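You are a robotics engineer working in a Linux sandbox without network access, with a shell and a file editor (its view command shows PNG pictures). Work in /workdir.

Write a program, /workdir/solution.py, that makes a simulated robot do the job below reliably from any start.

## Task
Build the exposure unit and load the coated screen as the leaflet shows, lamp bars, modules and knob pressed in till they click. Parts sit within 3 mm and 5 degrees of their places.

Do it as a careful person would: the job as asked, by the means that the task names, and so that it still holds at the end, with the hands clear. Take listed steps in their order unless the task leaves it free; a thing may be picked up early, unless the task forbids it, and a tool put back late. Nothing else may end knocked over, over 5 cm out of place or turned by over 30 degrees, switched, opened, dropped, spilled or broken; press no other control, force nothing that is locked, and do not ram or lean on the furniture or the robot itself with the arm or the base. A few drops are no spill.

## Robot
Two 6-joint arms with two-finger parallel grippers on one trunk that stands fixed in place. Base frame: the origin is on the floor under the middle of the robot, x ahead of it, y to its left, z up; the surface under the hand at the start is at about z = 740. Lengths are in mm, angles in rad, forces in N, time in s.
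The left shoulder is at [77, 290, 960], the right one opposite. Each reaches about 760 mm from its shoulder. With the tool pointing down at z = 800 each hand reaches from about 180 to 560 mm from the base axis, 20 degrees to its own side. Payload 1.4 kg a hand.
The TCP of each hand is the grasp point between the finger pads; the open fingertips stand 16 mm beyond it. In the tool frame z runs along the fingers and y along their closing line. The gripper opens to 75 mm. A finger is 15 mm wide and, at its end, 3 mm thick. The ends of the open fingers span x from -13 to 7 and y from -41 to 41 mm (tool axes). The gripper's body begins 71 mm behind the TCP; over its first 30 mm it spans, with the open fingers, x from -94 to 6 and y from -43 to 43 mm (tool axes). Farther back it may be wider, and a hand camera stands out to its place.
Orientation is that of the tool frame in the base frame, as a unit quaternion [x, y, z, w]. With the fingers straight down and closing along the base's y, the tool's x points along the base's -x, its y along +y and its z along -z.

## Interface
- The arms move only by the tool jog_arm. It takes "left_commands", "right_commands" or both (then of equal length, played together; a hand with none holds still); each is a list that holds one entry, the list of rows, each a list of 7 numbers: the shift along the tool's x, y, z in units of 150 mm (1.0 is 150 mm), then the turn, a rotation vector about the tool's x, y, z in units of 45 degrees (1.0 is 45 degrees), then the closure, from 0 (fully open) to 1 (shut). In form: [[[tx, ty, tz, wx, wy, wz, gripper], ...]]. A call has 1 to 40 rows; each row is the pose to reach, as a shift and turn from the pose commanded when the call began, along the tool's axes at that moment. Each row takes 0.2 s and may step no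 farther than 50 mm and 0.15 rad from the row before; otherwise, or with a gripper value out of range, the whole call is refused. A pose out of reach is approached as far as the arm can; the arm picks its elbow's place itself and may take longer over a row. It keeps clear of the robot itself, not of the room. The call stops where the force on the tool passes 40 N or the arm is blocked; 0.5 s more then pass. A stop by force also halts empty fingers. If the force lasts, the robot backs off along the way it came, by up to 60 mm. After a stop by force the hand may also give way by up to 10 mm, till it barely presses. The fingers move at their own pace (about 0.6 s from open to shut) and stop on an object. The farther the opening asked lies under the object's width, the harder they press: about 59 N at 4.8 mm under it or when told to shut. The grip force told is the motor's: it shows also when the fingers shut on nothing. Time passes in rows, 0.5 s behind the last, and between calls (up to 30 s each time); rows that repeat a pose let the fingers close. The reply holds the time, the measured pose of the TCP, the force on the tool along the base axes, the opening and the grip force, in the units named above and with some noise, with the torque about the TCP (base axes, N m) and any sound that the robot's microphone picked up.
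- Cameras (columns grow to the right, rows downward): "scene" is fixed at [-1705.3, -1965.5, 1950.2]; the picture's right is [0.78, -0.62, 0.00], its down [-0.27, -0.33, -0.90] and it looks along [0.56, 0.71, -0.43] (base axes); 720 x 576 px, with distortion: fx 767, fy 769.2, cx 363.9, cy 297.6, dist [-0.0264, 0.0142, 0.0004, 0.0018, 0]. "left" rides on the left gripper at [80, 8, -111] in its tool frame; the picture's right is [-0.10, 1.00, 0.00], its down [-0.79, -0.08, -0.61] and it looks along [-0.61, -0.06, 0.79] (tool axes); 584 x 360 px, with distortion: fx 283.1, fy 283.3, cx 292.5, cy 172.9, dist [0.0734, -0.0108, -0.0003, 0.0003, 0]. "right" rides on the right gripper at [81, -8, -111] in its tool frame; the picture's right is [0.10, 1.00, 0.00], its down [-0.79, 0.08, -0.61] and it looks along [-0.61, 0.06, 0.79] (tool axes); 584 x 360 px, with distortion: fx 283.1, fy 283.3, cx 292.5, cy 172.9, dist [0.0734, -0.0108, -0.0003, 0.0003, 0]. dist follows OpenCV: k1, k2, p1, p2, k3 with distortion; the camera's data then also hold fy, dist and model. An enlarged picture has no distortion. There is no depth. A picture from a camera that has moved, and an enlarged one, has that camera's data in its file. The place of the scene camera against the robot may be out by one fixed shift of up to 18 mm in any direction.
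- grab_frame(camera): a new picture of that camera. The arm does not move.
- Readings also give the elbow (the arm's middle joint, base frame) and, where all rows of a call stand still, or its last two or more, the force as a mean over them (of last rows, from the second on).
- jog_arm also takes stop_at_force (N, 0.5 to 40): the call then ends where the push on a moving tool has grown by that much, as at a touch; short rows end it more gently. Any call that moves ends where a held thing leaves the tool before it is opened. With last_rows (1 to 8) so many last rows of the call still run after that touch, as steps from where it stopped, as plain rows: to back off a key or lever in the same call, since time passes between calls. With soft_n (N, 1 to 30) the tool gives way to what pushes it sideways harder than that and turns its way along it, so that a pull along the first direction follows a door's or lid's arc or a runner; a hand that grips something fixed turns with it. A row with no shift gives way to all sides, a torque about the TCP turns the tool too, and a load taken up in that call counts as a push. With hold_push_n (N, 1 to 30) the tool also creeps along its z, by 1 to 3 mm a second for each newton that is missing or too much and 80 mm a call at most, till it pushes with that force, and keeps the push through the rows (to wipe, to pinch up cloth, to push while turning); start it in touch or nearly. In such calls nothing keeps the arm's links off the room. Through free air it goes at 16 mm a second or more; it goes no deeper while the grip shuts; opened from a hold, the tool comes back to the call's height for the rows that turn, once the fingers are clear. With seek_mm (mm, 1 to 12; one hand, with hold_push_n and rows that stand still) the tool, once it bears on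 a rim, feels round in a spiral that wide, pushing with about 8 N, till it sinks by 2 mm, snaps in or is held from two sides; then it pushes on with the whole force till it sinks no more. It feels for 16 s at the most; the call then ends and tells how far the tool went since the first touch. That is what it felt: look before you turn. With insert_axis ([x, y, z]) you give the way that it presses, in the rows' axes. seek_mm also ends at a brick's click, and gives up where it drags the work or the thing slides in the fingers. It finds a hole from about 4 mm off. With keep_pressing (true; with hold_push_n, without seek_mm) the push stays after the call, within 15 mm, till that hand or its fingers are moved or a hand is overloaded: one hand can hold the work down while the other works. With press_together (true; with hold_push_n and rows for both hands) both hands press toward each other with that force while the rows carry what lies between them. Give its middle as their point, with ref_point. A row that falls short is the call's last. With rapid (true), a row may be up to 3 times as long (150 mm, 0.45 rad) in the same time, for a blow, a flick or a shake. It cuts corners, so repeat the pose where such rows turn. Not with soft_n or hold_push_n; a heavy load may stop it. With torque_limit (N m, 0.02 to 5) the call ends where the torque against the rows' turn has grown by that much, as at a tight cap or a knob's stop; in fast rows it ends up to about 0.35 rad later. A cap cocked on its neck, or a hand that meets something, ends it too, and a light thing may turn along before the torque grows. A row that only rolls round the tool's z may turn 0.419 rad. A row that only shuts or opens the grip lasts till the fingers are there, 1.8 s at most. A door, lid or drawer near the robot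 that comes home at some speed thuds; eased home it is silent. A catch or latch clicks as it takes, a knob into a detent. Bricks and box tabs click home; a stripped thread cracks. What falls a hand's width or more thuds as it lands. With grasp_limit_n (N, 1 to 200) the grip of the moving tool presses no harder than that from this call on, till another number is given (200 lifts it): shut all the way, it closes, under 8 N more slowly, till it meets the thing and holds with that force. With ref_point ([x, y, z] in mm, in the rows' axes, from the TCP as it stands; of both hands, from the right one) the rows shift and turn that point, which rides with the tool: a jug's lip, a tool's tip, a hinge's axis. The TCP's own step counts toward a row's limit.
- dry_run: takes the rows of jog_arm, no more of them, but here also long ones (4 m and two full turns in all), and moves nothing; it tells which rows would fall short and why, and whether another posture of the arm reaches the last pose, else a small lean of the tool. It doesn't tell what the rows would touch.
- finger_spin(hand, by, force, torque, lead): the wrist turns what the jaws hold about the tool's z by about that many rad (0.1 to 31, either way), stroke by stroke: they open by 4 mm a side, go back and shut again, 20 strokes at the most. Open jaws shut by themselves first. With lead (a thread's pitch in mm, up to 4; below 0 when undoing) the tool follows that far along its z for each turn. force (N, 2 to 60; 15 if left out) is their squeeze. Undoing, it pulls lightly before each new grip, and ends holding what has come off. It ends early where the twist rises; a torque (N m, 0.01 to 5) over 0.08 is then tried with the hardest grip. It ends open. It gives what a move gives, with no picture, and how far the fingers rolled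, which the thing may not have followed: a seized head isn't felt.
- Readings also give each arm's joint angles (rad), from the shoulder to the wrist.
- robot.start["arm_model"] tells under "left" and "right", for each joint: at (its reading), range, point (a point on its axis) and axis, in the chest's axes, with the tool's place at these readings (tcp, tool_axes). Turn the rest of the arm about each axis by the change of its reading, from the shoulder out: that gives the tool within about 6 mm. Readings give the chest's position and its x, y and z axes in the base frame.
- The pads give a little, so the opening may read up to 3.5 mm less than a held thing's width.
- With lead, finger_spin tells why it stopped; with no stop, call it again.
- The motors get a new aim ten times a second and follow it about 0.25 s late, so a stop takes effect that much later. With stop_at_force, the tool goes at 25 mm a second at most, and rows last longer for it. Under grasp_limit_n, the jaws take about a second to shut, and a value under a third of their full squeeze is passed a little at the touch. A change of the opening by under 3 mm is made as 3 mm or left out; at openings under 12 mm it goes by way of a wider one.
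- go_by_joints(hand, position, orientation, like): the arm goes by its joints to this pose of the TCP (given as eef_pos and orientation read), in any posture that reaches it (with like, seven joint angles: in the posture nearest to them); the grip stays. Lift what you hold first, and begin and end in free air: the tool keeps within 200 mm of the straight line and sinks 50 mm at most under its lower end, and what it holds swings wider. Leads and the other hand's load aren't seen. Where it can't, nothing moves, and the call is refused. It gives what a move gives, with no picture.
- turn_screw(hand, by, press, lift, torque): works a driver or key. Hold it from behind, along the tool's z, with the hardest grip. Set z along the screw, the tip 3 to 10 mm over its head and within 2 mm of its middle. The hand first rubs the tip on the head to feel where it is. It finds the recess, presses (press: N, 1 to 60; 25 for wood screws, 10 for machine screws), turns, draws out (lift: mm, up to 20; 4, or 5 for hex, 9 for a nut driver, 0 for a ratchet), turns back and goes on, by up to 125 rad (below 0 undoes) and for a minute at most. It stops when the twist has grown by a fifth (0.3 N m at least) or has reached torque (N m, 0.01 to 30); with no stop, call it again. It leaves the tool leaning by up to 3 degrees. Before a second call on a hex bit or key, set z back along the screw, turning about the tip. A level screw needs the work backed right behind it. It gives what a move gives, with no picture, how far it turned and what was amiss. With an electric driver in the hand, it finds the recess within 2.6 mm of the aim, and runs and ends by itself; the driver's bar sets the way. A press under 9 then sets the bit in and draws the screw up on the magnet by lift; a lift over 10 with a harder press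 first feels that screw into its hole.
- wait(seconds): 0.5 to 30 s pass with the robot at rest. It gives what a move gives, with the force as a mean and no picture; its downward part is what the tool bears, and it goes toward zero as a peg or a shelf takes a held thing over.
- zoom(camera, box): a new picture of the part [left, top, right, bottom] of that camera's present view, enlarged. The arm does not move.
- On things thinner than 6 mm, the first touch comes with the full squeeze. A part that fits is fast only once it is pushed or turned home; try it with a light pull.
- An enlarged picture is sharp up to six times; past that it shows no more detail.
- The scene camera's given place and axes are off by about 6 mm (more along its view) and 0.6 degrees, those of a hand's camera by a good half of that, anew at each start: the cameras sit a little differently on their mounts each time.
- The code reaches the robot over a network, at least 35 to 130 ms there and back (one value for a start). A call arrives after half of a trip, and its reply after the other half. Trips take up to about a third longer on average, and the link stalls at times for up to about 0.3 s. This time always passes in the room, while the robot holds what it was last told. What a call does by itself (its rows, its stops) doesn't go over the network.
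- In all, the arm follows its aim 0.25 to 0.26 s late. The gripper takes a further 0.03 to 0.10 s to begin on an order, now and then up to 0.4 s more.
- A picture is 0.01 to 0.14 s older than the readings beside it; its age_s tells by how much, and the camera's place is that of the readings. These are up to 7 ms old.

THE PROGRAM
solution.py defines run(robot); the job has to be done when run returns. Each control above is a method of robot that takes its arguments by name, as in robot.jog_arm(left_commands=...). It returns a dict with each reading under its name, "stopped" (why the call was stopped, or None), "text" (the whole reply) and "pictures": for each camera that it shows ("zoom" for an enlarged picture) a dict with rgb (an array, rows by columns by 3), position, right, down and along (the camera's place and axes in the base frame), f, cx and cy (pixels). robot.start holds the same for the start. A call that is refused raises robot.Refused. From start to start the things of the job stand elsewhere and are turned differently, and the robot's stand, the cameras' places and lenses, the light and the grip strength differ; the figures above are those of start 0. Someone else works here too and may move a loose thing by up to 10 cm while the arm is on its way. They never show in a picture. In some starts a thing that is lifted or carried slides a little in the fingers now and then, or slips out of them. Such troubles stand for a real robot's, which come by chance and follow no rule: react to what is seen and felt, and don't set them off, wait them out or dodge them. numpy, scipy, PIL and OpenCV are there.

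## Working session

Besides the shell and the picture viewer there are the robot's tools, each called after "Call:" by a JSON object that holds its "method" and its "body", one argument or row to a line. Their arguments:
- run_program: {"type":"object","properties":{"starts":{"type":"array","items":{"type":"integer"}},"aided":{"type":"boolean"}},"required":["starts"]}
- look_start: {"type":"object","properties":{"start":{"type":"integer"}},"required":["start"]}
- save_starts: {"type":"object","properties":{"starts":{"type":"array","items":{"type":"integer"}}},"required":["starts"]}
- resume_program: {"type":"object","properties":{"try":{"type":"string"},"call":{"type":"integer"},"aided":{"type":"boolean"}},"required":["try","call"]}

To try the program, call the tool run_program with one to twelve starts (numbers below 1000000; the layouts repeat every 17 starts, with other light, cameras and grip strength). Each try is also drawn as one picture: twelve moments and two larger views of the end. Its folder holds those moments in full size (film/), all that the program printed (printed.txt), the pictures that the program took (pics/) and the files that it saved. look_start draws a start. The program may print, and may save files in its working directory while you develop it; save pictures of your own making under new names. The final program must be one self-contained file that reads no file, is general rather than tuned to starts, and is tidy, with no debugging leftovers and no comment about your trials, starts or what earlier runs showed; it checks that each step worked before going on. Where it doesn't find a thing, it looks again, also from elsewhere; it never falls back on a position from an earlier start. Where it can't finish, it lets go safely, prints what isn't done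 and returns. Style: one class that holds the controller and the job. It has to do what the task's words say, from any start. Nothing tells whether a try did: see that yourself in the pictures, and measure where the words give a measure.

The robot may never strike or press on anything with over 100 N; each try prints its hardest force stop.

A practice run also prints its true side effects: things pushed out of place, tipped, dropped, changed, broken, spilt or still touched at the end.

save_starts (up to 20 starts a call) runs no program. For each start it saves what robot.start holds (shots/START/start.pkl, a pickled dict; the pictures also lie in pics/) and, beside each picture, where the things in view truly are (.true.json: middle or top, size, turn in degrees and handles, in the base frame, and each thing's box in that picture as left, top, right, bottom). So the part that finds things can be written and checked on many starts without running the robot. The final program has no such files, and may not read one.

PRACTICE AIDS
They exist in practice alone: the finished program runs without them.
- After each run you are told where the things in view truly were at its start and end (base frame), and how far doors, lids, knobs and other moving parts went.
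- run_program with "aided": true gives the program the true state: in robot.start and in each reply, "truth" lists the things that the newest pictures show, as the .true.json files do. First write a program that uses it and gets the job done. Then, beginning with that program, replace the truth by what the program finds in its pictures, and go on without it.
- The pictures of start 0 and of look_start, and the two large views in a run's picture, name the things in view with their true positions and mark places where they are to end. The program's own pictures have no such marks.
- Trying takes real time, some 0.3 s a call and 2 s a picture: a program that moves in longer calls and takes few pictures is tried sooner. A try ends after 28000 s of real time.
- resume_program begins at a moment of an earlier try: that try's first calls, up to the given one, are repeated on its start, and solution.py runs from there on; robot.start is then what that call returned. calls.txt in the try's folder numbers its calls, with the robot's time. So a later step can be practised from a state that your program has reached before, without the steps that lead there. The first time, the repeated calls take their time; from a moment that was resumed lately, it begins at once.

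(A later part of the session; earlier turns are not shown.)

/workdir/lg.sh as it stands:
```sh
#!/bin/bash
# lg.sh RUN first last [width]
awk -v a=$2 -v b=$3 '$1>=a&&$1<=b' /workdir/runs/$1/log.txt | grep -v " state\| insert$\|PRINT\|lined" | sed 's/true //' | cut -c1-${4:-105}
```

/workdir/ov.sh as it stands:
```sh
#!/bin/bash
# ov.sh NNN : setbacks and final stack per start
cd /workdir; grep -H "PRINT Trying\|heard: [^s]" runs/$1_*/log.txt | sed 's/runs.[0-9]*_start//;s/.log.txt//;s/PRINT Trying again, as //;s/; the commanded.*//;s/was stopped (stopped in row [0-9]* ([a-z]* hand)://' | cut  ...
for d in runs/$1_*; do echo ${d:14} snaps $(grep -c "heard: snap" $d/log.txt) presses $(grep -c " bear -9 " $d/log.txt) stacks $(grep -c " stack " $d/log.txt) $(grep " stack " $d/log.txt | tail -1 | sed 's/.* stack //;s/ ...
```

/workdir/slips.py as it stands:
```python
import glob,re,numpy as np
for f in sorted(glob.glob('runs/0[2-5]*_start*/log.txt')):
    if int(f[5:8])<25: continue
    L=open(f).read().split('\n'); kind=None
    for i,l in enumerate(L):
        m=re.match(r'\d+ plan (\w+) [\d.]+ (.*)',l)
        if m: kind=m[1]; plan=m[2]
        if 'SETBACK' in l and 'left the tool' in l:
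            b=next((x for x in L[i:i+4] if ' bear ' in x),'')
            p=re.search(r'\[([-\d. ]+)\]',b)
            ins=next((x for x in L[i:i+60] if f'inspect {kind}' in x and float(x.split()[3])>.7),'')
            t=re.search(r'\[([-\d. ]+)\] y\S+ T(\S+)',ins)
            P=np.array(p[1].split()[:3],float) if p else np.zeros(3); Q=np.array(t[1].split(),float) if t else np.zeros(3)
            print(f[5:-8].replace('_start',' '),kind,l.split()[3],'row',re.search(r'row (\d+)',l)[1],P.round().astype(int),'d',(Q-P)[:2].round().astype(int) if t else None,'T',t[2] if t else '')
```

Call:
{"method": "run_program", "body": {
  "starts": [414,431,413,430,404,407,416,435,415,175,110,432],
  "aided": true
}}

```text
start 414: the program ran to its end; ended at 1779 s after 1100 calls; force stops 0; side effects: none; picture: runs/053_start414/film.png
truly, at the start (base frame, mm): exposure unit case middle [531.0, -1.0, 759.0], turned -90.0 degrees; corner post middle [561.0, 147.0, 770.0], turned -128.0 degrees; corner post middle [311.0, 226.0, 771.0], turned -44.0 degrees; corner post middle [310.0, 342.0, 771.0], turned 170.0 degrees; corner post middle [517.0, 146.0, 770.0], turned -13.0 degrees; framed glass pane middle [590.0, 295.0, 755.0], turned -90.0 degrees; coated screen middle [405.0, 330.0, 758.0], turned -90.0 degrees; pressure pad middle [614.0, -263.0, 780.0], turned -94.0 degrees; ring weight middle [592.0, -413.0, 760.0], turned -150.0 degrees; lamp bar middle [332.0, -176.0, 757.0], turned 118.0 degrees; lamp bar middle [482.0, -280.0, 757.0], turned 74.0 degrees; lamp bar middle [534.0, -271.0, 757.0], turned -103.0 degrees; lamp bar middle [407.0, -282.0, 757.0], turned -98.0 degrees; lamp driver middle [526.0, -388.0, 764.0], turned -94.0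 degrees; cooling fan middle [466.0, -402.0, 758.0], turned 93.0 degrees; switch module middle [361.0, -406.0, 760.0], turned 112.0 degrees
truly, at the end (base frame, mm): exposure unit case middle [503.0, 7.0, 759.0], turned -90.0 degrees; corner post middle [574.0, -40.0, 783.0], turned -179.0 degrees; corner post middle [432.0, -39.0, 783.0], turned -82.0 degrees; corner post middle [432.0, 133.0, 783.0], turned 127.0 degrees; corner post middle [574.0, 132.0, 783.0], turned -7.0 degrees; framed glass pane middle [504.0, 46.0, 813.0], turned -90.0 degrees; coated screen middle [503.0, 47.0, 819.0], turned -90.0 degrees; pressure pad middle [503.0, 47.0, 843.0], turned -91.0 degrees; ring weight middle [503.0, 47.0, 845.0], turned -91.0 degrees; lamp bar middle [521.0, 47.0, 760.0], turned 90.0 degrees; lamp bar middle [557.0, 46.0, 760.0], turned 90.0 degrees; lamp bar middle [485.0, 47.0, 760.0], turned -90.0 degrees; lamp bar middle [449.0, 47.0, 760.0], turned -90.0 degrees; lamp driver middle [571.0, -94.0, 781.0], turned -90.0 degrees; cooling fan middle [515.0, -93.0, 775.0], turned 0.0 degrees; switch module middle [441.0, -75.0, 778.0], turned -180.0 degrees
The unit is built and the screen is loaded.

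start 431: the program ran to its end; ended at 2040 s after 1214 calls; force stops 0; side effects: none; picture: runs/053_start431/film.png
truly, at the start (base frame, mm): exposure unit case middle [531.0, -1.0, 759.0], turned -90.0 degrees; corner post middle [561.0, 147.0, 770.0], turned -128.0 degrees; corner post middle [311.0, 226.0, 771.0], turned -44.0 degrees; corner post middle [310.0, 342.0, 771.0], turned 170.0 degrees; corner post middle [517.0, 146.0, 770.0], turned -13.0 degrees; framed glass pane middle [590.0, 295.0, 755.0], turned -90.0 degrees; coated screen middle [405.0, 330.0, 758.0], turned -90.0 degrees; pressure pad middle [614.0, -263.0, 780.0], turned -94.0 degrees; ring weight middle [592.0, -413.0, 760.0], turned -150.0 degrees; lamp bar middle [332.0, -176.0, 757.0], turned 118.0 degrees; lamp bar middle [482.0, -280.0, 757.0], turned 74.0 degrees; lamp bar middle [534.0, -271.0, 757.0], turned -103.0 degrees; lamp bar middle [407.0, -282.0, 757.0], turned -98.0 degrees; lamp driver middle [526.0, -388.0, 764.0], turned -94.0 degrees; cooling fan middle [466.0, -402.0, 758.0], turned 93.0 degrees; switch module middle [361.0, -406.0, 760.0], turned 112.0 degrees
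truly, at the end (base frame, mm): exposure unit case middle [504.0, 5.0, 759.0], turned -90.0 degrees; corner post middle [433.0, -41.0, 783.0], turned 12.0 degrees; corner post middle [575.0, 131.0, 783.0], turned 156.0 degrees; corner post middle [432.0, 131.0, 783.0], turned 79.0 degrees; corner post middle [575.0, -41.0, 783.0], turned 51.0 degrees; framed glass pane middle [505.0, 44.0, 813.0], turned -90.0 degrees; coated screen middle [503.0, 45.0, 819.0], turned -90.0 degrees; pressure pad middle [504.0, 45.0, 843.0], turned -90.0 degrees; ring weight middle [505.0, 46.0, 845.0], turned -90.0 degrees; lamp bar middle [522.0, 45.0, 760.0], turned -90.0 degrees; lamp bar middle [486.0, 45.0, 760.0], turned 90.0 degrees; lamp bar middle [558.0, 45.0, 760.0], turned -90.0 degrees; lamp bar middle [450.0, 45.0, 760.0], turned -90.0 degrees; lamp driver middle [572.0, -95.0, 781.0], turned -89.0 degrees; cooling fan middle [516.0, -95.0, 775.0], turned 0.0 degrees; timer knob middle [442.0, -117.0, 776.0], turned -25.0 degrees
The unit is built and the screen is loaded.

start 413: the program ran to its end; ended at 1756 s after 1080 calls; force stops 0; side effects: none; picture: runs/053_start413/film.png
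truly, at the start (base frame, mm): exposure unit case middle [530.0, 210.0, 759.0], turned -89.0 degrees; corner post middle [546.0, 413.0, 780.0], turned -19.0 degrees; corner post middle [670.0, 360.0, 771.0], turned 53.0 degrees; corner post middle [385.0, 362.0, 771.0], turned -106.0 degrees; corner post middle [454.0, 469.0, 780.0], turned 171.0 degrees; framed glass pane middle [650.0, 562.0, 755.0], turned -172.0 degrees; coated screen middle [377.0, 588.0, 758.0], turned -109.0 degrees; pressure pad middle [617.0, -39.0, 780.0], turned -92.0 degrees; ring weight middle [644.0, -224.0, 759.0], turned 135.0 degrees; lamp bar middle [297.0, -177.0, 747.0], turned -88.0 degrees; lamp bar middle [513.0, -14.0, 757.0], turned 62.0 degrees; lamp bar middle [444.0, -31.0, 757.0], turned -92.0 degrees; lamp bar middle [340.0, -10.0, 757.0], turned -144.0 degrees; lamp driver middle [674.0, -151.0, 763.0], turned 8.0 degrees; cooling fan middle [407.0, -218.0, 756.0], turned -78.0 degrees; switch module middle [560.0, -160.0, 760.0], turned -21.0 degrees
truly, at the end (base frame, mm): exposure unit case middle [507.0, 213.0, 759.0], turned -90.0 degrees; corner post middle [436.0, 167.0, 783.0], turned 152.0 degrees; corner post middle [578.0, 167.0, 783.0], turned -120.0 degrees; corner post middle [578.0, 339.0, 783.0], turned -101.0 degrees; corner post middle [436.0, 339.0, 783.0], turned 15.0 degrees; framed glass pane middle [506.0, 254.0, 813.0], turned -90.0 degrees; coated screen middle [507.0, 254.0, 819.0], turned 91.0 degrees; pressure pad middle [507.0, 254.0, 843.0], turned 91.0 degrees; ring weight middle [508.0, 254.0, 845.0], turned -48.0 degrees; lamp bar middle [525.0, 253.0, 760.0], turned 90.0 degrees; lamp bar middle [489.0, 253.0, 760.0], turned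 -90.0 degrees; lamp bar middle [453.0, 253.0, 760.0], turned 90.0 degrees; lamp driver middle [575.0, 113.0, 781.0], turned 90.0 degrees; cooling fan middle [519.0, 113.0, 775.0], turned 90.0 degrees; switch module middle [445.0, 131.0, 778.0], turned 90.0 degrees; timer knob middle [445.0, 91.0, 776.0], turned -119.0 degrees
The unit is built and the screen is loaded.

start 430: the program ran to its end; ended at 5489 s after 2964 calls; force stops 0; side effects: none; picture: runs/053_start430/film.png
truly, at the start (base frame, mm): exposure unit case middle [530.0, 210.0, 759.0], turned -89.0 degrees; corner post middle [546.0, 413.0, 780.0], turned -19.0 degrees; corner post middle [670.0, 360.0, 771.0], turned 53.0 degrees; corner post middle [385.0, 362.0, 771.0], turned -106.0 degrees; corner post middle [454.0, 469.0, 780.0], turned 171.0 degrees; framed glass pane middle [650.0, 562.0, 755.0], turned -172.0 degrees; coated screen middle [377.0, 588.0, 758.0], turned -109.0 degrees; pressure pad middle [617.0, -39.0, 780.0], turned -92.0 degrees; ring weight middle [644.0, -224.0, 759.0], turned 135.0 degrees; lamp bar middle [297.0, -177.0, 747.0], turned -88.0 degrees; lamp bar middle [513.0, -14.0, 757.0], turned 62.0 degrees; lamp bar middle [444.0, -31.0, 757.0], turned -92.0 degrees; lamp bar middle [340.0, -10.0, 757.0], turned -144.0 degrees; lamp driver middle [674.0, -151.0, 763.0], turned 8.0 degrees; cooling fan middle [407.0, -218.0, 756.0], turned -78.0 degrees; switch module middle [560.0, -160.0, 760.0], turned -21.0 degrees
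truly, at the end (base frame, mm): exposure unit case middle [397.0, 214.0, 759.0], turned -89.0 degrees; corner post middle [467.0, 341.0, 783.0], turned 129.0 degrees; corner post middle [326.0, 167.0, 783.0], turned -137.0 degrees; corner post middle [113.0, 152.0, 54.0], turned -28.0 degrees; corner post middle [325.0, 339.0, 783.0], turned -26.0 degrees; framed glass pane middle [650.0, 562.0, 755.0], turned -172.0 degrees; coated screen middle [377.0, 588.0, 758.0], turned -109.0 degrees; pressure pad middle [458.0, -127.0, 780.0], turned -106.0 degrees; ring weight middle [644.0, -224.0, 759.0], turned 135.0 degrees; lamp bar middle [450.0, 254.0, 760.0], turned 91.0 degrees; lamp bar middle [414.0, 254.0, 760.0], turned -89.0 degrees; lamp bar middle [378.0, 253.0, 760.0], turned -89.0 degrees; lamp bar middle [342.0, 253.0, 760.0], turned -89.0 degrees; lamp driver middle [466.0, 114.0, 781.0], turned 91.0 degrees; cooling fan middle [410.0, 114.0, 775.0], turned -89.0 degrees; switch module middle [336.0, 131.0, 778.0], turned 91.0 degrees
Giving up.
Not in place: 1 x post, 1 x pane, 1 x screen, 1 x pad, 1 x weight

start 404: the program ran to its end; ended at 1526 s after 903 calls; force stops 0; side effects: none; picture: runs/053_start404/film.png
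truly, at the start (base frame, mm): exposure unit case middle [425.0, 42.0, 759.0], turned 20.0 degrees; corner post middle [345.0, 178.0, 748.0], turned -4.0 degrees; corner post middle [593.0, 216.0, 780.0], turned -119.0 degrees; corner post middle [493.0, 210.0, 780.0], turned -88.0 degrees; corner post middle [393.0, 322.0, 780.0], turned -15.0 degrees; framed glass pane middle [584.0, 410.0, 755.0], turned -141.0 degrees; coated screen middle [352.0, 463.0, 758.0], turned 179.0 degrees; pressure pad middle [626.0, -263.0, 779.0], turned 175.0 degrees; ring weight middle [610.0, -378.0, 758.0], turned 168.0 degrees; lamp bar middle [528.0, -236.0, 757.0], turned -83.0 degrees; lamp bar middle [437.0, -201.0, 757.0], turned -96.0 degrees; lamp bar middle [393.0, -196.0, 757.0], turned -96.0 degrees; lamp bar middle [414.0, -320.0, 757.0], turned -178.0 degrees; lamp driver middle [306.0, -316.0, 764.0], turned -115.0 degrees; cooling fan middle [403.0, -373.0, 758.0], turned 167.0 degrees; switch module middle [339.0, -401.0, 752.0], turned -16.0 degrees
truly, at the end (base frame, mm): exposure unit case middle [425.0, 42.0, 759.0], turned 20.0 degrees; corner post middle [493.0, -9.0, 783.0], turned -3.0 degrees; corner post middle [445.0, 124.0, 783.0], turned 7.0 degrees; corner post middle [332.0, -69.0, 783.0], turned 57.0 degrees; corner post middle [283.0, 64.0, 783.0], turned 103.0 degrees; framed glass pane middle [389.0, 28.0, 813.0], turned -160.0 degrees; coated screen middle [388.0, 27.0, 819.0], turned -160.0 degrees; pressure pad middle [388.0, 28.0, 843.0], turned -160.0 degrees; ring weight middle [387.0, 28.0, 845.0], turned -35.0 degrees; lamp bar middle [369.0, 78.0, 760.0], turned -159.0 degrees; lamp bar middle [407.0, -23.0, 760.0], turned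 -160.0 degrees; cooling fan middle [515.0, 87.0, 775.0], turned 110.0 degrees; switch module middle [524.0, 12.0, 778.0], turned -159.0 degrees; timer knob middle [561.0, 26.0, 776.0], turned 85.0 degrees; red peg middle [323.0, -449.0, 748.0], turned -20.0 degrees; red peg middle [319.0, -531.0, 748.0], turned 5.0 degrees
The unit is built and the screen is loaded.

start 407: the program ran to its end; ended at 1462 s after 905 calls; force stops 0; side effects: none; picture: runs/053_start407/film.png
truly, at the start (base frame, mm): exposure unit case middle [542.0, 5.0, 759.0], turned -86.0 degrees; corner post middle [500.0, 268.0, 780.0], turned 70.0 degrees; corner post middle [419.0, 209.0, 780.0], turned -71.0 degrees; corner post middle [488.0, 229.0, 780.0], turned -56.0 degrees; corner post middle [542.0, 285.0, 780.0], turned 87.0 degrees; framed glass pane middle [615.0, 401.0, 755.0], turned -11.0 degrees; coated screen middle [398.0, 394.0, 758.0], turned 166.0 degrees; pressure pad middle [605.0, -235.0, 780.0], turned -89.0 degrees; ring weight middle [449.0, -384.0, 760.0], turned -53.0 degrees; lamp bar middle [520.0, -237.0, 757.0], turned -89.0 degrees; lamp bar middle [476.0, -238.0, 757.0], turned -89.0 degrees; lamp bar middle [432.0, -238.0, 757.0], turned -89.0 degrees; lamp bar middle [333.0, -210.0, 757.0], turned -130.0 degrees; lamp driver middle [561.0, -345.0, 764.0], turned 44.0 degrees; cooling fan middle [684.0, -422.0, 753.0], turned -49.0 degrees; switch module middle [579.0, -439.0, 752.0], turned 169.0 degrees
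truly, at the end (base frame, mm): exposure unit case middle [513.0, 5.0, 759.0], turned -85.0 degrees; corner post middle [432.0, 125.0, 783.0], turned -48.0 degrees; corner post middle [587.0, -35.0, 783.0], turned -68.0 degrees; corner post middle [446.0, -46.0, 783.0], turned -126.0 degrees; framed glass pane middle [510.0, 46.0, 813.0], turned -85.0 degrees; coated screen middle [511.0, 45.0, 819.0], turned 95.0 degrees; pressure pad middle [510.0, 45.0, 843.0], turned -84.0 degrees; ring weight middle [509.0, 46.0, 845.0], turned -155.0 degrees; lamp bar middle [528.0, 47.0, 760.0], turned -85.0 degrees; lamp bar middle [492.0, 44.0, 760.0], turned -85.0 degrees; lamp bar middle [564.0, 49.0, 760.0], turned -85.0 degrees; lamp bar middle [456.0, 41.0, 760.0], turned -85.0 degrees; lamp driver middle [589.0, -89.0, 781.0], turned 94.0 degrees; cooling fan middle [533.0, -93.0, 775.0], turned -175.0 degrees; switch module middle [458.0, -82.0, 778.0], turned -85.0 degrees; red peg middle [370.0, -500.0, 748.0], turned -20.0 degrees
The unit is built and the screen is loaded.

start 416: the program ran to its end; ended at 1440 s after 890 calls; force stops 0; side effects: none; picture: runs/053_start416/film.png
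truly, at the start (base frame, mm): exposure unit case middle [500.0, 50.0, 759.0], turned -90.0 degrees; corner post middle [349.0, 205.0, 771.0], turned 64.0 degrees; corner post middle [386.0, 268.0, 780.0], turned -143.0 degrees; corner post middle [461.0, 211.0, 771.0], turned 88.0 degrees; corner post middle [563.0, 290.0, 780.0], turned 106.0 degrees; framed glass pane middle [606.0, 419.0, 755.0], turned -15.0 degrees; coated screen middle [397.0, 435.0, 758.0], turned 72.0 degrees; pressure pad middle [621.0, -219.0, 780.0], turned -93.0 degrees; ring weight middle [387.0, -366.0, 760.0], turned -171.0 degrees; lamp bar middle [537.0, -215.0, 757.0], turned -93.0 degrees; lamp bar middle [493.0, -213.0, 757.0], turned -93.0 degrees; lamp bar middle [449.0, -211.0, 757.0], turned -93.0 degrees; lamp bar middle [341.0, -194.0, 757.0], turned -89.0 degrees; lamp driver middle [401.0, -240.0, 764.0], turned -103.0 degrees; cooling fan middle [662.0, -371.0, 758.0], turned -147.0 degrees; switch module middle [517.0, -350.0, 760.0], turned -155.0 degrees
truly, at the end (base frame, mm): exposure unit case middle [469.0, 57.0, 759.0], turned -90.0 degrees; corner post middle [540.0, 183.0, 783.0], turned -155.0 degrees; corner post middle [398.0, 183.0, 783.0], turned 80.0 degrees; corner post middle [398.0, 11.0, 783.0], turned -87.0 degrees; corner post middle [540.0, 11.0, 783.0], turned -79.0 degrees; framed glass pane middle [470.0, 97.0, 813.0], turned -90.0 degrees; coated screen middle [469.0, 98.0, 819.0], turned -90.0 degrees; pressure pad middle [469.0, 97.0, 843.0], turned -89.0 degrees; ring weight middle [470.0, 96.0, 845.0], turned -81.0 degrees; lamp bar middle [415.0, 97.0, 760.0], turned -90.0 degrees; lamp driver middle [537.0, -43.0, 781.0], turned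 -90.0 degrees; cooling fan middle [481.0, -43.0, 775.0], turned 180.0 degrees; switch module middle [407.0, -25.0, 778.0], turned -90.0 degrees; red peg middle [370.0, -450.0, 748.0], turned -20.0 degrees; red peg middle [370.0, -528.0, 748.0], turned 10.0 degrees; red peg middle [370.0, -606.0, 748.0], turned -8.0 degrees
The unit is built and the screen is loaded.

start 435: the program ran to its end; ended at 1454 s after 891 calls; force stops 0; side effects: none; picture: runs/053_start435/film.png
truly, at the start (base frame, mm): exposure unit case middle [477.0, 25.0, 759.0], turned 0.0 degrees; corner post middle [573.0, 222.0, 780.0], turned 34.0 degrees; corner post middle [345.0, 280.0, 780.0], turned -109.0 degrees; corner post middle [279.0, 182.0, 748.0], turned -1.0 degrees; corner post middle [264.0, 408.0, 771.0], turned 73.0 degrees; framed glass pane middle [567.0, 406.0, 755.0], turned 149.0 degrees; coated screen middle [355.0, 380.0, 758.0], turned -90.0 degrees; pressure pad middle [576.0, -204.0, 780.0], turned -90.0 degrees; ring weight middle [554.0, -314.0, 760.0], turned 1.0 degrees; lamp bar middle [491.0, -205.0, 757.0], turned -90.0 degrees; lamp bar middle [443.0, -176.0, 757.0], turned -77.0 degrees; lamp bar middle [403.0, -205.0, 757.0], turned -90.0 degrees; lamp bar middle [359.0, -205.0, 757.0], turned -90.0 degrees; lamp driver middle [289.0, -352.0, 764.0], turned -104.0 degrees; cooling fan middle [577.0, -382.0, 758.0], turned 52.0 degrees; switch module middle [616.0, -291.0, 760.0], turned -74.0 degrees
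truly, at the end (base frame, mm): exposure unit case middle [449.0, 25.0, 759.0], turned 0.0 degrees; corner post middle [494.0, 96.0, 783.0], turned 20.0 degrees; corner post middle [323.0, 96.0, 783.0], turned 148.0 degrees; corner post middle [495.0, -46.0, 783.0], turned -134.0 degrees; corner post middle [323.0, -46.0, 783.0], turned 11.0 degrees; framed glass pane middle [410.0, 25.0, 813.0], turned -180.0 degrees; coated screen middle [409.0, 25.0, 819.0], turned 0.0 degrees; pressure pad middle [408.0, 26.0, 843.0], turned -180.0 degrees; ring weight middle [407.0, 25.0, 845.0], turned -107.0 degrees; lamp bar middle [409.0, 43.0, 760.0], turned -180.0 degrees; lamp bar middle [409.0, 7.0, 760.0], turned -180.0 degrees; lamp bar middle [409.0, -29.0, 760.0], turned -180.0 degrees; lamp bar middle [409.0, 79.0, 760.0], turned -180.0 degrees; cooling fan middle [549.0, 37.0, 775.0], turned 1.0 degrees; switch module middle [531.0, -37.0, 778.0], turned 90.0 degrees; timer knob middle [571.0, -37.0, 776.0], turned 123.0 degrees
The unit is built and the screen is loaded.

start 415: the program ran to its end; ended at 1747 s after 1060 calls; force stops 0; side effects: none; picture: runs/053_start415/film.png
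truly, at the start (base frame, mm): exposure unit case middle [512.0, 195.0, 759.0], turned -89.0 degrees; corner post middle [441.0, 435.0, 780.0], turned -135.0 degrees; corner post middle [413.0, 383.0, 771.0], turned -3.0 degrees; corner post middle [315.0, 558.0, 771.0], turned 59.0 degrees; corner post middle [350.0, 387.0, 771.0], turned 136.0 degrees; framed glass pane middle [615.0, 583.0, 755.0], turned 81.0 degrees; coated screen middle [412.0, 574.0, 758.0], turned -91.0 degrees; pressure pad middle [615.0, -58.0, 780.0], turned -74.0 degrees; ring weight middle [691.0, -196.0, 757.0], turned 65.0 degrees; lamp bar middle [535.0, -40.0, 757.0], turned -90.0 degrees; lamp bar middle [491.0, -40.0, 757.0], turned -90.0 degrees; lamp bar middle [447.0, -40.0, 757.0], turned -90.0 degrees; lamp bar middle [354.0, 25.0, 757.0], turned 118.0 degrees; lamp driver middle [543.0, -191.0, 764.0], turned 28.0 degrees; cooling fan middle [368.0, -81.0, 758.0], turned 44.0 degrees; switch module middle [328.0, -182.0, 760.0], turned 133.0 degrees
truly, at the end (base frame, mm): exposure unit case middle [489.0, 192.0, 759.0], turned -88.0 degrees; corner post middle [561.0, 148.0, 783.0], turned 10.0 degrees; corner post middle [419.0, 144.0, 783.0], turned -167.0 degrees; corner post middle [414.0, 316.0, 783.0], turned 36.0 degrees; corner post middle [556.0, 320.0, 783.0], turned -32.0 degrees; framed glass pane middle [488.0, 233.0, 813.0], turned 92.0 degrees; coated screen middle [488.0, 232.0, 819.0], turned -88.0 degrees; pressure pad middle [487.0, 232.0, 843.0], turned 92.0 degrees; ring weight middle [487.0, 233.0, 845.0], turned -104.0 degrees; lamp bar middle [541.0, 234.0, 760.0], turned -88.0 degrees; lamp bar middle [505.0, 233.0, 760.0], turned 92.0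 degrees; lamp bar middle [433.0, 230.0, 760.0], turned -88.0 degrees; lamp bar middle [469.0, 232.0, 760.0], turned -88.0 degrees; lamp driver middle [559.0, 94.0, 781.0], turned 92.0 degrees; cooling fan middle [504.0, 92.0, 775.0], turned -87.0 degrees; switch module middle [429.0, 108.0, 778.0], turned -178.0 degrees
The unit is built and the screen is loaded.

start 175: the program ran to its end; ended at 2046 s after 1239 calls; force stops 0; side effects: none; picture: runs/053_start175/film.png
truly, at the start (base frame, mm): exposure unit case middle [530.0, 210.0, 759.0], turned -89.0 degrees; corner post middle [546.0, 413.0, 780.0], turned -19.0 degrees; corner post middle [670.0, 360.0, 771.0], turned 53.0 degrees; corner post middle [385.0, 362.0, 771.0], turned -106.0 degrees; corner post middle [454.0, 469.0, 780.0], turned 171.0 degrees; framed glass pane middle [650.0, 562.0, 755.0], turned -172.0 degrees; coated screen middle [377.0, 588.0, 758.0], turned -109.0 degrees; pressure pad middle [617.0, -39.0, 780.0], turned -92.0 degrees; ring weight middle [644.0, -224.0, 759.0], turned 135.0 degrees; lamp bar middle [297.0, -177.0, 747.0], turned -88.0 degrees; lamp bar middle [513.0, -14.0, 757.0], turned 62.0 degrees; lamp bar middle [444.0, -31.0, 757.0], turned -92.0 degrees; lamp bar middle [340.0, -10.0, 757.0], turned -144.0 degrees; lamp driver middle [674.0, -151.0, 763.0], turned 8.0 degrees; cooling fan middle [407.0, -218.0, 756.0], turned -78.0 degrees; switch module middle [560.0, -160.0, 760.0], turned -21.0 degrees
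truly, at the end (base frame, mm): exposure unit case middle [504.0, 212.0, 759.0], turned -89.0 degrees; corner post middle [433.0, 165.0, 783.0], turned 13.0 degrees; corner post middle [575.0, 167.0, 783.0], turned -10.0 degrees; corner post middle [431.0, 337.0, 783.0], turned -138.0 degrees; corner post middle [573.0, 339.0, 783.0], turned 13.0 degrees; framed glass pane middle [502.0, 253.0, 813.0], turned -89.0 degrees; coated screen middle [503.0, 253.0, 819.0], turned -89.0 degrees; pressure pad middle [504.0, 252.0, 843.0], turned 92.0 degrees; ring weight middle [503.0, 253.0, 845.0], turned 157.0 degrees; lamp bar middle [521.0, 252.0, 760.0], turned 91.0 degrees; lamp bar middle [557.0, 253.0, 760.0], turned -89.0 degrees; lamp bar middle [485.0, 252.0, 760.0], turned 91.0 degrees; lamp bar middle [449.0, 251.0, 760.0], turned -89.0 degrees; lamp driver middle [573.0, 113.0, 781.0], turned 91.0 degrees; cooling fan middle [517.0, 112.0, 775.0], turned -89.0 degrees; switch module middle [443.0, 129.0, 778.0], turned 91.0 degrees
The unit is built and the screen is loaded.

start 110: the program ran to its end; ended at 1688 s after 1002 calls; force stops 0; side effects: none; picture: runs/053_start110/film.png
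truly, at the start (base frame, mm): exposure unit case middle [500.0, 50.0, 759.0], turned -90.0 degrees; corner post middle [349.0, 205.0, 771.0], turned 64.0 degrees; corner post middle [386.0, 268.0, 780.0], turned -143.0 degrees; corner post middle [461.0, 211.0, 771.0], turned 88.0 degrees; corner post middle [563.0, 290.0, 780.0], turned 106.0 degrees; framed glass pane middle [606.0, 419.0, 755.0], turned -15.0 degrees; coated screen middle [397.0, 435.0, 758.0], turned 72.0 degrees; pressure pad middle [621.0, -219.0, 780.0], turned -93.0 degrees; ring weight middle [387.0, -366.0, 760.0], turned -171.0 degrees; lamp bar middle [537.0, -215.0, 757.0], turned -93.0 degrees; lamp bar middle [493.0, -213.0, 757.0], turned -93.0 degrees; lamp bar middle [449.0, -211.0, 757.0], turned -93.0 degrees; lamp bar middle [341.0, -194.0, 757.0], turned -89.0 degrees; lamp driver middle [401.0, -240.0, 764.0], turned -103.0 degrees; cooling fan middle [662.0, -371.0, 758.0], turned -147.0 degrees; switch module middle [517.0, -350.0, 760.0], turned -155.0 degrees
truly, at the end (base frame, mm): exposure unit case middle [471.0, 55.0, 759.0], turned -90.0 degrees; corner post middle [400.0, 9.0, 783.0], turned -6.0 degrees; corner post middle [399.0, 181.0, 783.0], turned 142.0 degrees; corner post middle [541.0, 181.0, 783.0], turned -74.0 degrees; corner post middle [541.0, 9.0, 783.0], turned 76.0 degrees; framed glass pane middle [472.0, 94.0, 813.0], turned -90.0 degrees; coated screen middle [470.0, 95.0, 819.0], turned -89.0 degrees; pressure pad middle [471.0, 96.0, 843.0], turned 91.0 degrees; ring weight middle [471.0, 95.0, 845.0], turned 127.0 degrees; lamp bar middle [453.0, 95.0, 760.0], turned -90.0 degrees; lamp bar middle [525.0, 95.0, 760.0], turned -90.0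 degrees; lamp bar middle [489.0, 95.0, 760.0], turned -90.0 degrees; lamp bar middle [417.0, 95.0, 760.0], turned -90.0 degrees; lamp driver middle [539.0, -45.0, 781.0], turned -90.0 degrees; cooling fan middle [483.0, -45.0, 775.0], turned 180.0 degrees; switch module middle [409.0, -27.0, 778.0], turned -90.0 degrees
The unit is built and the screen is loaded.

start 432: the program ran to its end; ended at 1674 s after 1036 calls; force stops 0; side effects: none; picture: runs/053_start432/film.png
truly, at the start (base frame, mm): exposure unit case middle [512.0, 195.0, 759.0], turned -89.0 degrees; corner post middle [441.0, 435.0, 780.0], turned -135.0 degrees; corner post middle [413.0, 383.0, 771.0], turned -3.0 degrees; corner post middle [315.0, 558.0, 771.0], turned 59.0 degrees; corner post middle [350.0, 387.0, 771.0], turned 136.0 degrees; framed glass pane middle [615.0, 583.0, 755.0], turned 81.0 degrees; coated screen middle [412.0, 574.0, 758.0], turned -91.0 degrees; pressure pad middle [615.0, -58.0, 780.0], turned -74.0 degrees; ring weight middle [691.0, -196.0, 757.0], turned 65.0 degrees; lamp bar middle [535.0, -40.0, 757.0], turned -90.0 degrees; lamp bar middle [491.0, -40.0, 757.0], turned -90.0 degrees; lamp bar middle [447.0, -40.0, 757.0], turned -90.0 degrees; lamp bar middle [354.0, 25.0, 757.0], turned 118.0 degrees; lamp driver middle [543.0, -191.0, 764.0], turned 28.0 degrees; cooling fan middle [368.0, -81.0, 758.0], turned 44.0 degrees; switch module middle [328.0, -182.0, 760.0], turned 133.0 degrees
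truly, at the end (base frame, mm): exposure unit case middle [486.0, 195.0, 759.0], turned -88.0 degrees; corner post middle [411.0, 318.0, 783.0], turned 30.0 degrees; corner post middle [553.0, 323.0, 783.0], turned 170.0 degrees; corner post middle [558.0, 151.0, 783.0], turned 36.0 degrees; corner post middle [416.0, 146.0, 783.0], turned -57.0 degrees; framed glass pane middle [485.0, 235.0, 813.0], turned 92.0 degrees; coated screen middle [484.0, 235.0, 819.0], turned -88.0 degrees; pressure pad middle [484.0, 234.0, 843.0], turned 93.0 degrees; ring weight middle [485.0, 235.0, 845.0], turned 84.0 degrees; lamp bar middle [539.0, 236.0, 760.0], turned 91.0 degrees; lamp bar middle [467.0, 234.0, 760.0], turned -88.0 degrees; lamp bar middle [431.0, 233.0, 760.0], turned -88.0 degrees; lamp bar middle [503.0, 235.0, 760.0], turned -88.0 degrees; lamp driver middle [557.0, 96.0, 781.0], turned 92.0 degrees; cooling fan middle [501.0, 95.0, 775.0], turned 2.0 degrees; timer knob middle [427.0, 71.0, 776.0], turned 179.0 degrees
The unit is built and the screen is loaded.
```

```bash
cd /workdir; ./ov.sh 053 | grep -v "not to be found" | head -60; python3 slips.py | grep "^053"; grep -n "plan post" runs/053_start430/log.txt | cut -d: -f2 | cut -c1-110 | head
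```

```text
110:422 the knob is no longer where it was.
175:331 the bar is no longer where it was.
175:881 the left arm  the held thing left the tool
175:970 the screen does not sit in its place.
175:1053 the left arm  the held thing left the tool
404:470 the switch is no longer where it was.
407:314 the fan is no longer where it was.
407:641 the post is no longer where it was.
414:416 the right arm  the held thing left the tool
415:425 the fan is no longer where it was.
430:390 the bar is no longer where it was.
430:750 >> ['heard: thud']
430:755 the post does not sit in its place.
430:1707 there is no way to take the post.
432:774 the left arm  the arm was blocked
435:662 the post does not sit in its place.
110 snaps 8 presses 8 stacks 6 [-0.3 -0.5] [0 -1.] [-0.3 -0.3] [-1 0.] [-0 -0.2 0] [0 0.] 1.00
175 snaps 8 presses 10 stacks 5 [-0.7 0.8] [-1 -0.3] [0.3 0.8] [0 0.7] [-1.1 0.5 0] [-1 -0.3] 0.96
404 snaps 8 presses 8 stacks 4 [-0.4 -0.3] [0.1 -1.4] [-0.1 0.1] [0.4 -0.5] [-0.4 0.7 0] [-0.5 -0.2] 0.99
407 snaps 8 presses 9 stacks 3 [-0.1 0.7] [-0 1.5] [-0.1 -0.1] [-0.1 0.5] [-0.5 -0.5 0] [-1.2 -0.4] 0.98
413 snaps 8 presses 9 stacks 3 [-0.5 -0.5] [-1 0.] [-0.5 -0.1] [-1 0.] [-1 0.8 0] [-1 1.] 1.00
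414 snaps 8 presses 9 stacks 4 [0 -0.2] [0 0.] [-0.1 -0.6] [0 0.] [0.2 -0.2 0] [0 0.] 1.00
415 snaps 8 presses 9 stacks 3 [0.1 0.4] [-0 0.4] [0.5 0.2] [-0 -0.6] [-0.3 0.3 0] [-1 -0.6] 0.99
416 snaps 8 presses 9 stacks 3 [-1.2 -0.2] [-1 0.] [-0.1 0.5] [0 0.] [0.6 0.5 0] [1 1.] 0.99
430 snaps 8 presses 9 stacks 0
431 snaps 8 presses 8 stacks 5 [-0.4 -0.9] [0 -1.] [0 0.] [0 0.] [-0.6 0.5 0] [-1 1.] 1.00
432 snaps 8 presses 10 stacks 3 [-0.9 -0.7] [-0 -0.6] [-0 0.1] [1 -0.6] [-0.6 0.8 0] [-0 0.4] 0.99
435 snaps 8 presses 9 stacks 3 [0.7 0.5] [0 0.] [0.1 -0.1] [-1 1.] [-1.1 0.2 0] [-2 0.] 0.97
053 175 screen travel row 17 [480 308 889] d [-14 122] T 4.3
053 175 pad fit_one row 3 [416 -80 785] d [0 3] T 0.1
053 414 bar fit_one row 3 [ 404 -287  784] d [0 0] T 0.1
189 plan post 4.4 l@[374 369 781] tilt7 ask0 m16 -> l@[509 513 790] tilt7 ask0 m16 STAGE
654 plan post 0.9 l@[441 476 790] tilt7 ask0 m16 -> l@[311 340 794] tilt7 ask0 m8
686 plan post 0.9 l@[535 420 790] tilt7 ask0 m16 -> l@[454 346 794] tilt7 ask0 m8
727 plan post 0.9 l@[513 511 790] tilt7 ask0 m16 -> l@[318 171 794] tilt7 ask0 m8
934 plan post 9.4 l@[656 369 779] tilt37 ask0 m16 -> l@[529 428 788] tilt37 ask0 m16 STAGE
958 plan post 0.9 l@[536 429 790] tilt7 ask0 m16 -> l@[318 171 794] tilt7 ask0 m8
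```

```bash
cd /workdir && ./lg.sh 053_start430 725 760 220 | head -80
```

```text
727 refit post 0.86 n123 [0.1 0.8 -1 -0.6 -0.3 -6.7]
727 check post [-0.4 0.3 0] [0.2 1.2] 0.86
727 plan post 0.9 l@[513 511 790] tilt7 ask0 m16 -> l@[318 171 794] tilt7 ask0 m8
730 refit post 0.96 n82 [-0.6 0.6 -0.6 -0.5 0.1 0]
730 correct [-1.9 0.2 0.2 -0.5 0.2 -0.1]
736 shut w 14.6 want 16.0 at [511.5 512.2 785.6] truth [524 505 784] y-99 T0
737 grasp1 1.00 n24 [-1.5 -0.5 -0.2 -0.4 0.9 -0.1]
737 picked post w 14.6 sag [-0.1 0.7 -1.5 -0.2 0.1 0.3]
743 see 0.88 [2.9 -0.1 37.7 -0.3 -0.3 0.1] [328 169 827] y-84 T1
745 see 0.87 [-0 0.5 25.9 0.3 0.1 -0] [325 170 815] y-84 T0
747 see 0.90 [0.7 0.2 18.7 0.2 0.1 0] [326 169 807] y-84 T1
750 >> ['heard: thud']
755 refit post 0.37 n136 [-1.8 -5.1 -5.5 3.4 1.5 0.3]
755 SETBACK in check_seated the post does not sit in its place
757 case [387.3 220.1 740] y-88.4 T0.0 [397 214 759] y-89 T0
757 find_again
```

```bash
cd /workdir && wc -l src/*.py && grep -n "    def \|^def \|^class " src/h_handle.py src/f_move.py src/g_plan.py
```

```text
   209 src/a_geom.py
   286 src/b_shapes.py
   287 src/c_vision.py
   167 src/d_core.py
   155 src/e_find.py
   216 src/f_move.py
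   216 src/g_plan.py
   494 src/h_handle.py
  2030 total
src/h_handle.py:3:    def refit(self, pictures, thing, *spread, bare=False):
src/h_handle.py:10:    def correct(self, arm, miss, pivot):
src/h_handle.py:14:    def close_up(self, arm, thing):
src/h_handle.py:18:    def grip(self, arm, thing, stance):
src/h_handle.py:52:    def lift(self, arm):
src/h_handle.py:57:    def let_go(self, arm, margin=8):
src/h_handle.py:65:    def land(self, arm, move):
src/h_handle.py:70:    def fit_grasp(self, arm, pictures, grounded=False):
src/h_handle.py:79:        def trial(doubt, slides, turns, *guesses):
src/h_handle.py:101:    def check_grasp(self, arm):
src/h_handle.py:116:    def set_down(self, arm, stance):
src/h_handle.py:126:    def seated(self, *kinds):
src/h_handle.py:129:    def landmarks(self):
src/h_handle.py:133:    def sight_seat(self, arm, seat):
src/h_handle.py:146:    def line_up(self, arm, seat, aside):
src/h_handle.py:159:    def press_home(self, arm, goal, most):
src/h_handle.py:179:    def within_play(self, kind, seat, play):
src/h_handle.py:185:    def lower(self, arm, seat, landed=0):
src/h_handle.py:208:    def insert(self, arm, seat):
src/h_handle.py:246:    def check_seated(self, thing, seat):
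src/h_handle.py:274:    def centre(self, plan):
src/h_handle.py:297:    def lane(self, goal):
src/h_handle.py:302:    def working_place(self):
src/h_handle.py:311:    def rim_hold(self, goal):
src/h_handle.py:333:    def slide_case(self, goal):
src/h_handle.py:365:    def free_hand(self, arm):
src/h_handle.py:378:    def recover(self):
src/h_handle.py:386:    def persist(self, action, *arguments):
src/h_handle.py:397:    def advance(self, things, seats=(), keep_free=()):
src/h_handle.py:417:    def fit_one(self, kind, places):
src/h_handle.py:432:    def open_seats(self, kind, places):
src/h_handle.py:436:    def install(self, steps):
src/h_handle.py:444:    def shift_case(self, goal):
src/h_handle.py:451:        def clear_and_slide():
src/h_handle.py:465:    def build(self):
src/h_handle.py:476:    def run(self):
src/h_handle.py:493:def run(robot):
src/f_move.py:3:    def obstacles(self, *skip):
src/f_move.py:10:    def leeway(arm, q):
src/f_move.py:15:    def within_reach(arm, q):
src/f_move.py:20:    def clearance(arm, T, heights):
src/f_move.py:28:    def play(self, arm, path, openings=None, trim=None, push=None):
src/f_move.py:54:    def sweep(arm, start, end, stride=40):
src/f_move.py:62:    def slide(self, arm, T, stride=12, push=None):
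src/f_move.py:70:    def step(self, arm, move, stride=12, push=None):
src/f_move.py:73:    def creep(self, arm, T, way):
src/f_move.py:81:    def bear(self, arm, push):
src/f_move.py:86:    def settle(self, arm, T):
src/f_move.py:94:    def travel(self, arm, goal):
src/f_move.py:101:        def raised(q, height):
src/f_move.py:127:    def approach(self, arm, T):
src/f_move.py:132:    def polar(arm, bearing, reach, height, lean=0):
src/f_move.py:137:    def park(self, arm):
src/f_move.py:142:    def call_up(self, arm):
src/f_move.py:148:    def set_opening(self, arm, opening, rows=3):
src/f_move.py:153:    def lookouts(self, arm, point):
src/f_move.py:168:    def sweep_bench(self, arm):
src/f_move.py:183:    def calibrate(self, arm):
src/f_move.py:199:    def survey(self):
src/g_plan.py:3:    def nearest_arm(self, point):
src/g_plan.py:6:    def look_round(self, point, radius, count):
src/g_plan.py:22:    def inspect(self, kind, T):
src/g_plan.py:27:    def missing(self, kind):
src/g_plan.py:30:    def follow_up(self, kind, candidates):
src/g_plan.py:34:        def enter(found):
src/g_plan.py:51:    def bench(self):
src/g_plan.py:57:    def take_stock(self, kinds, pictures=()):
src/g_plan.py:68:    def find_again(self, thing):
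src/g_plan.py:84:    def find_case(self):
src/g_plan.py:98:    def stances(self, kind, lie, spots, leans, obstacles):
src/g_plan.py:134:    def free_spots(self, kind, lie, heights):
src/g_plan.py:147:    def plan(self, thing, seats, keep_free, detours):
src/g_plan.py:170:        def totals(stances):
src/g_plan.py:196:    def choose(self, things, seats, keep_free):
```

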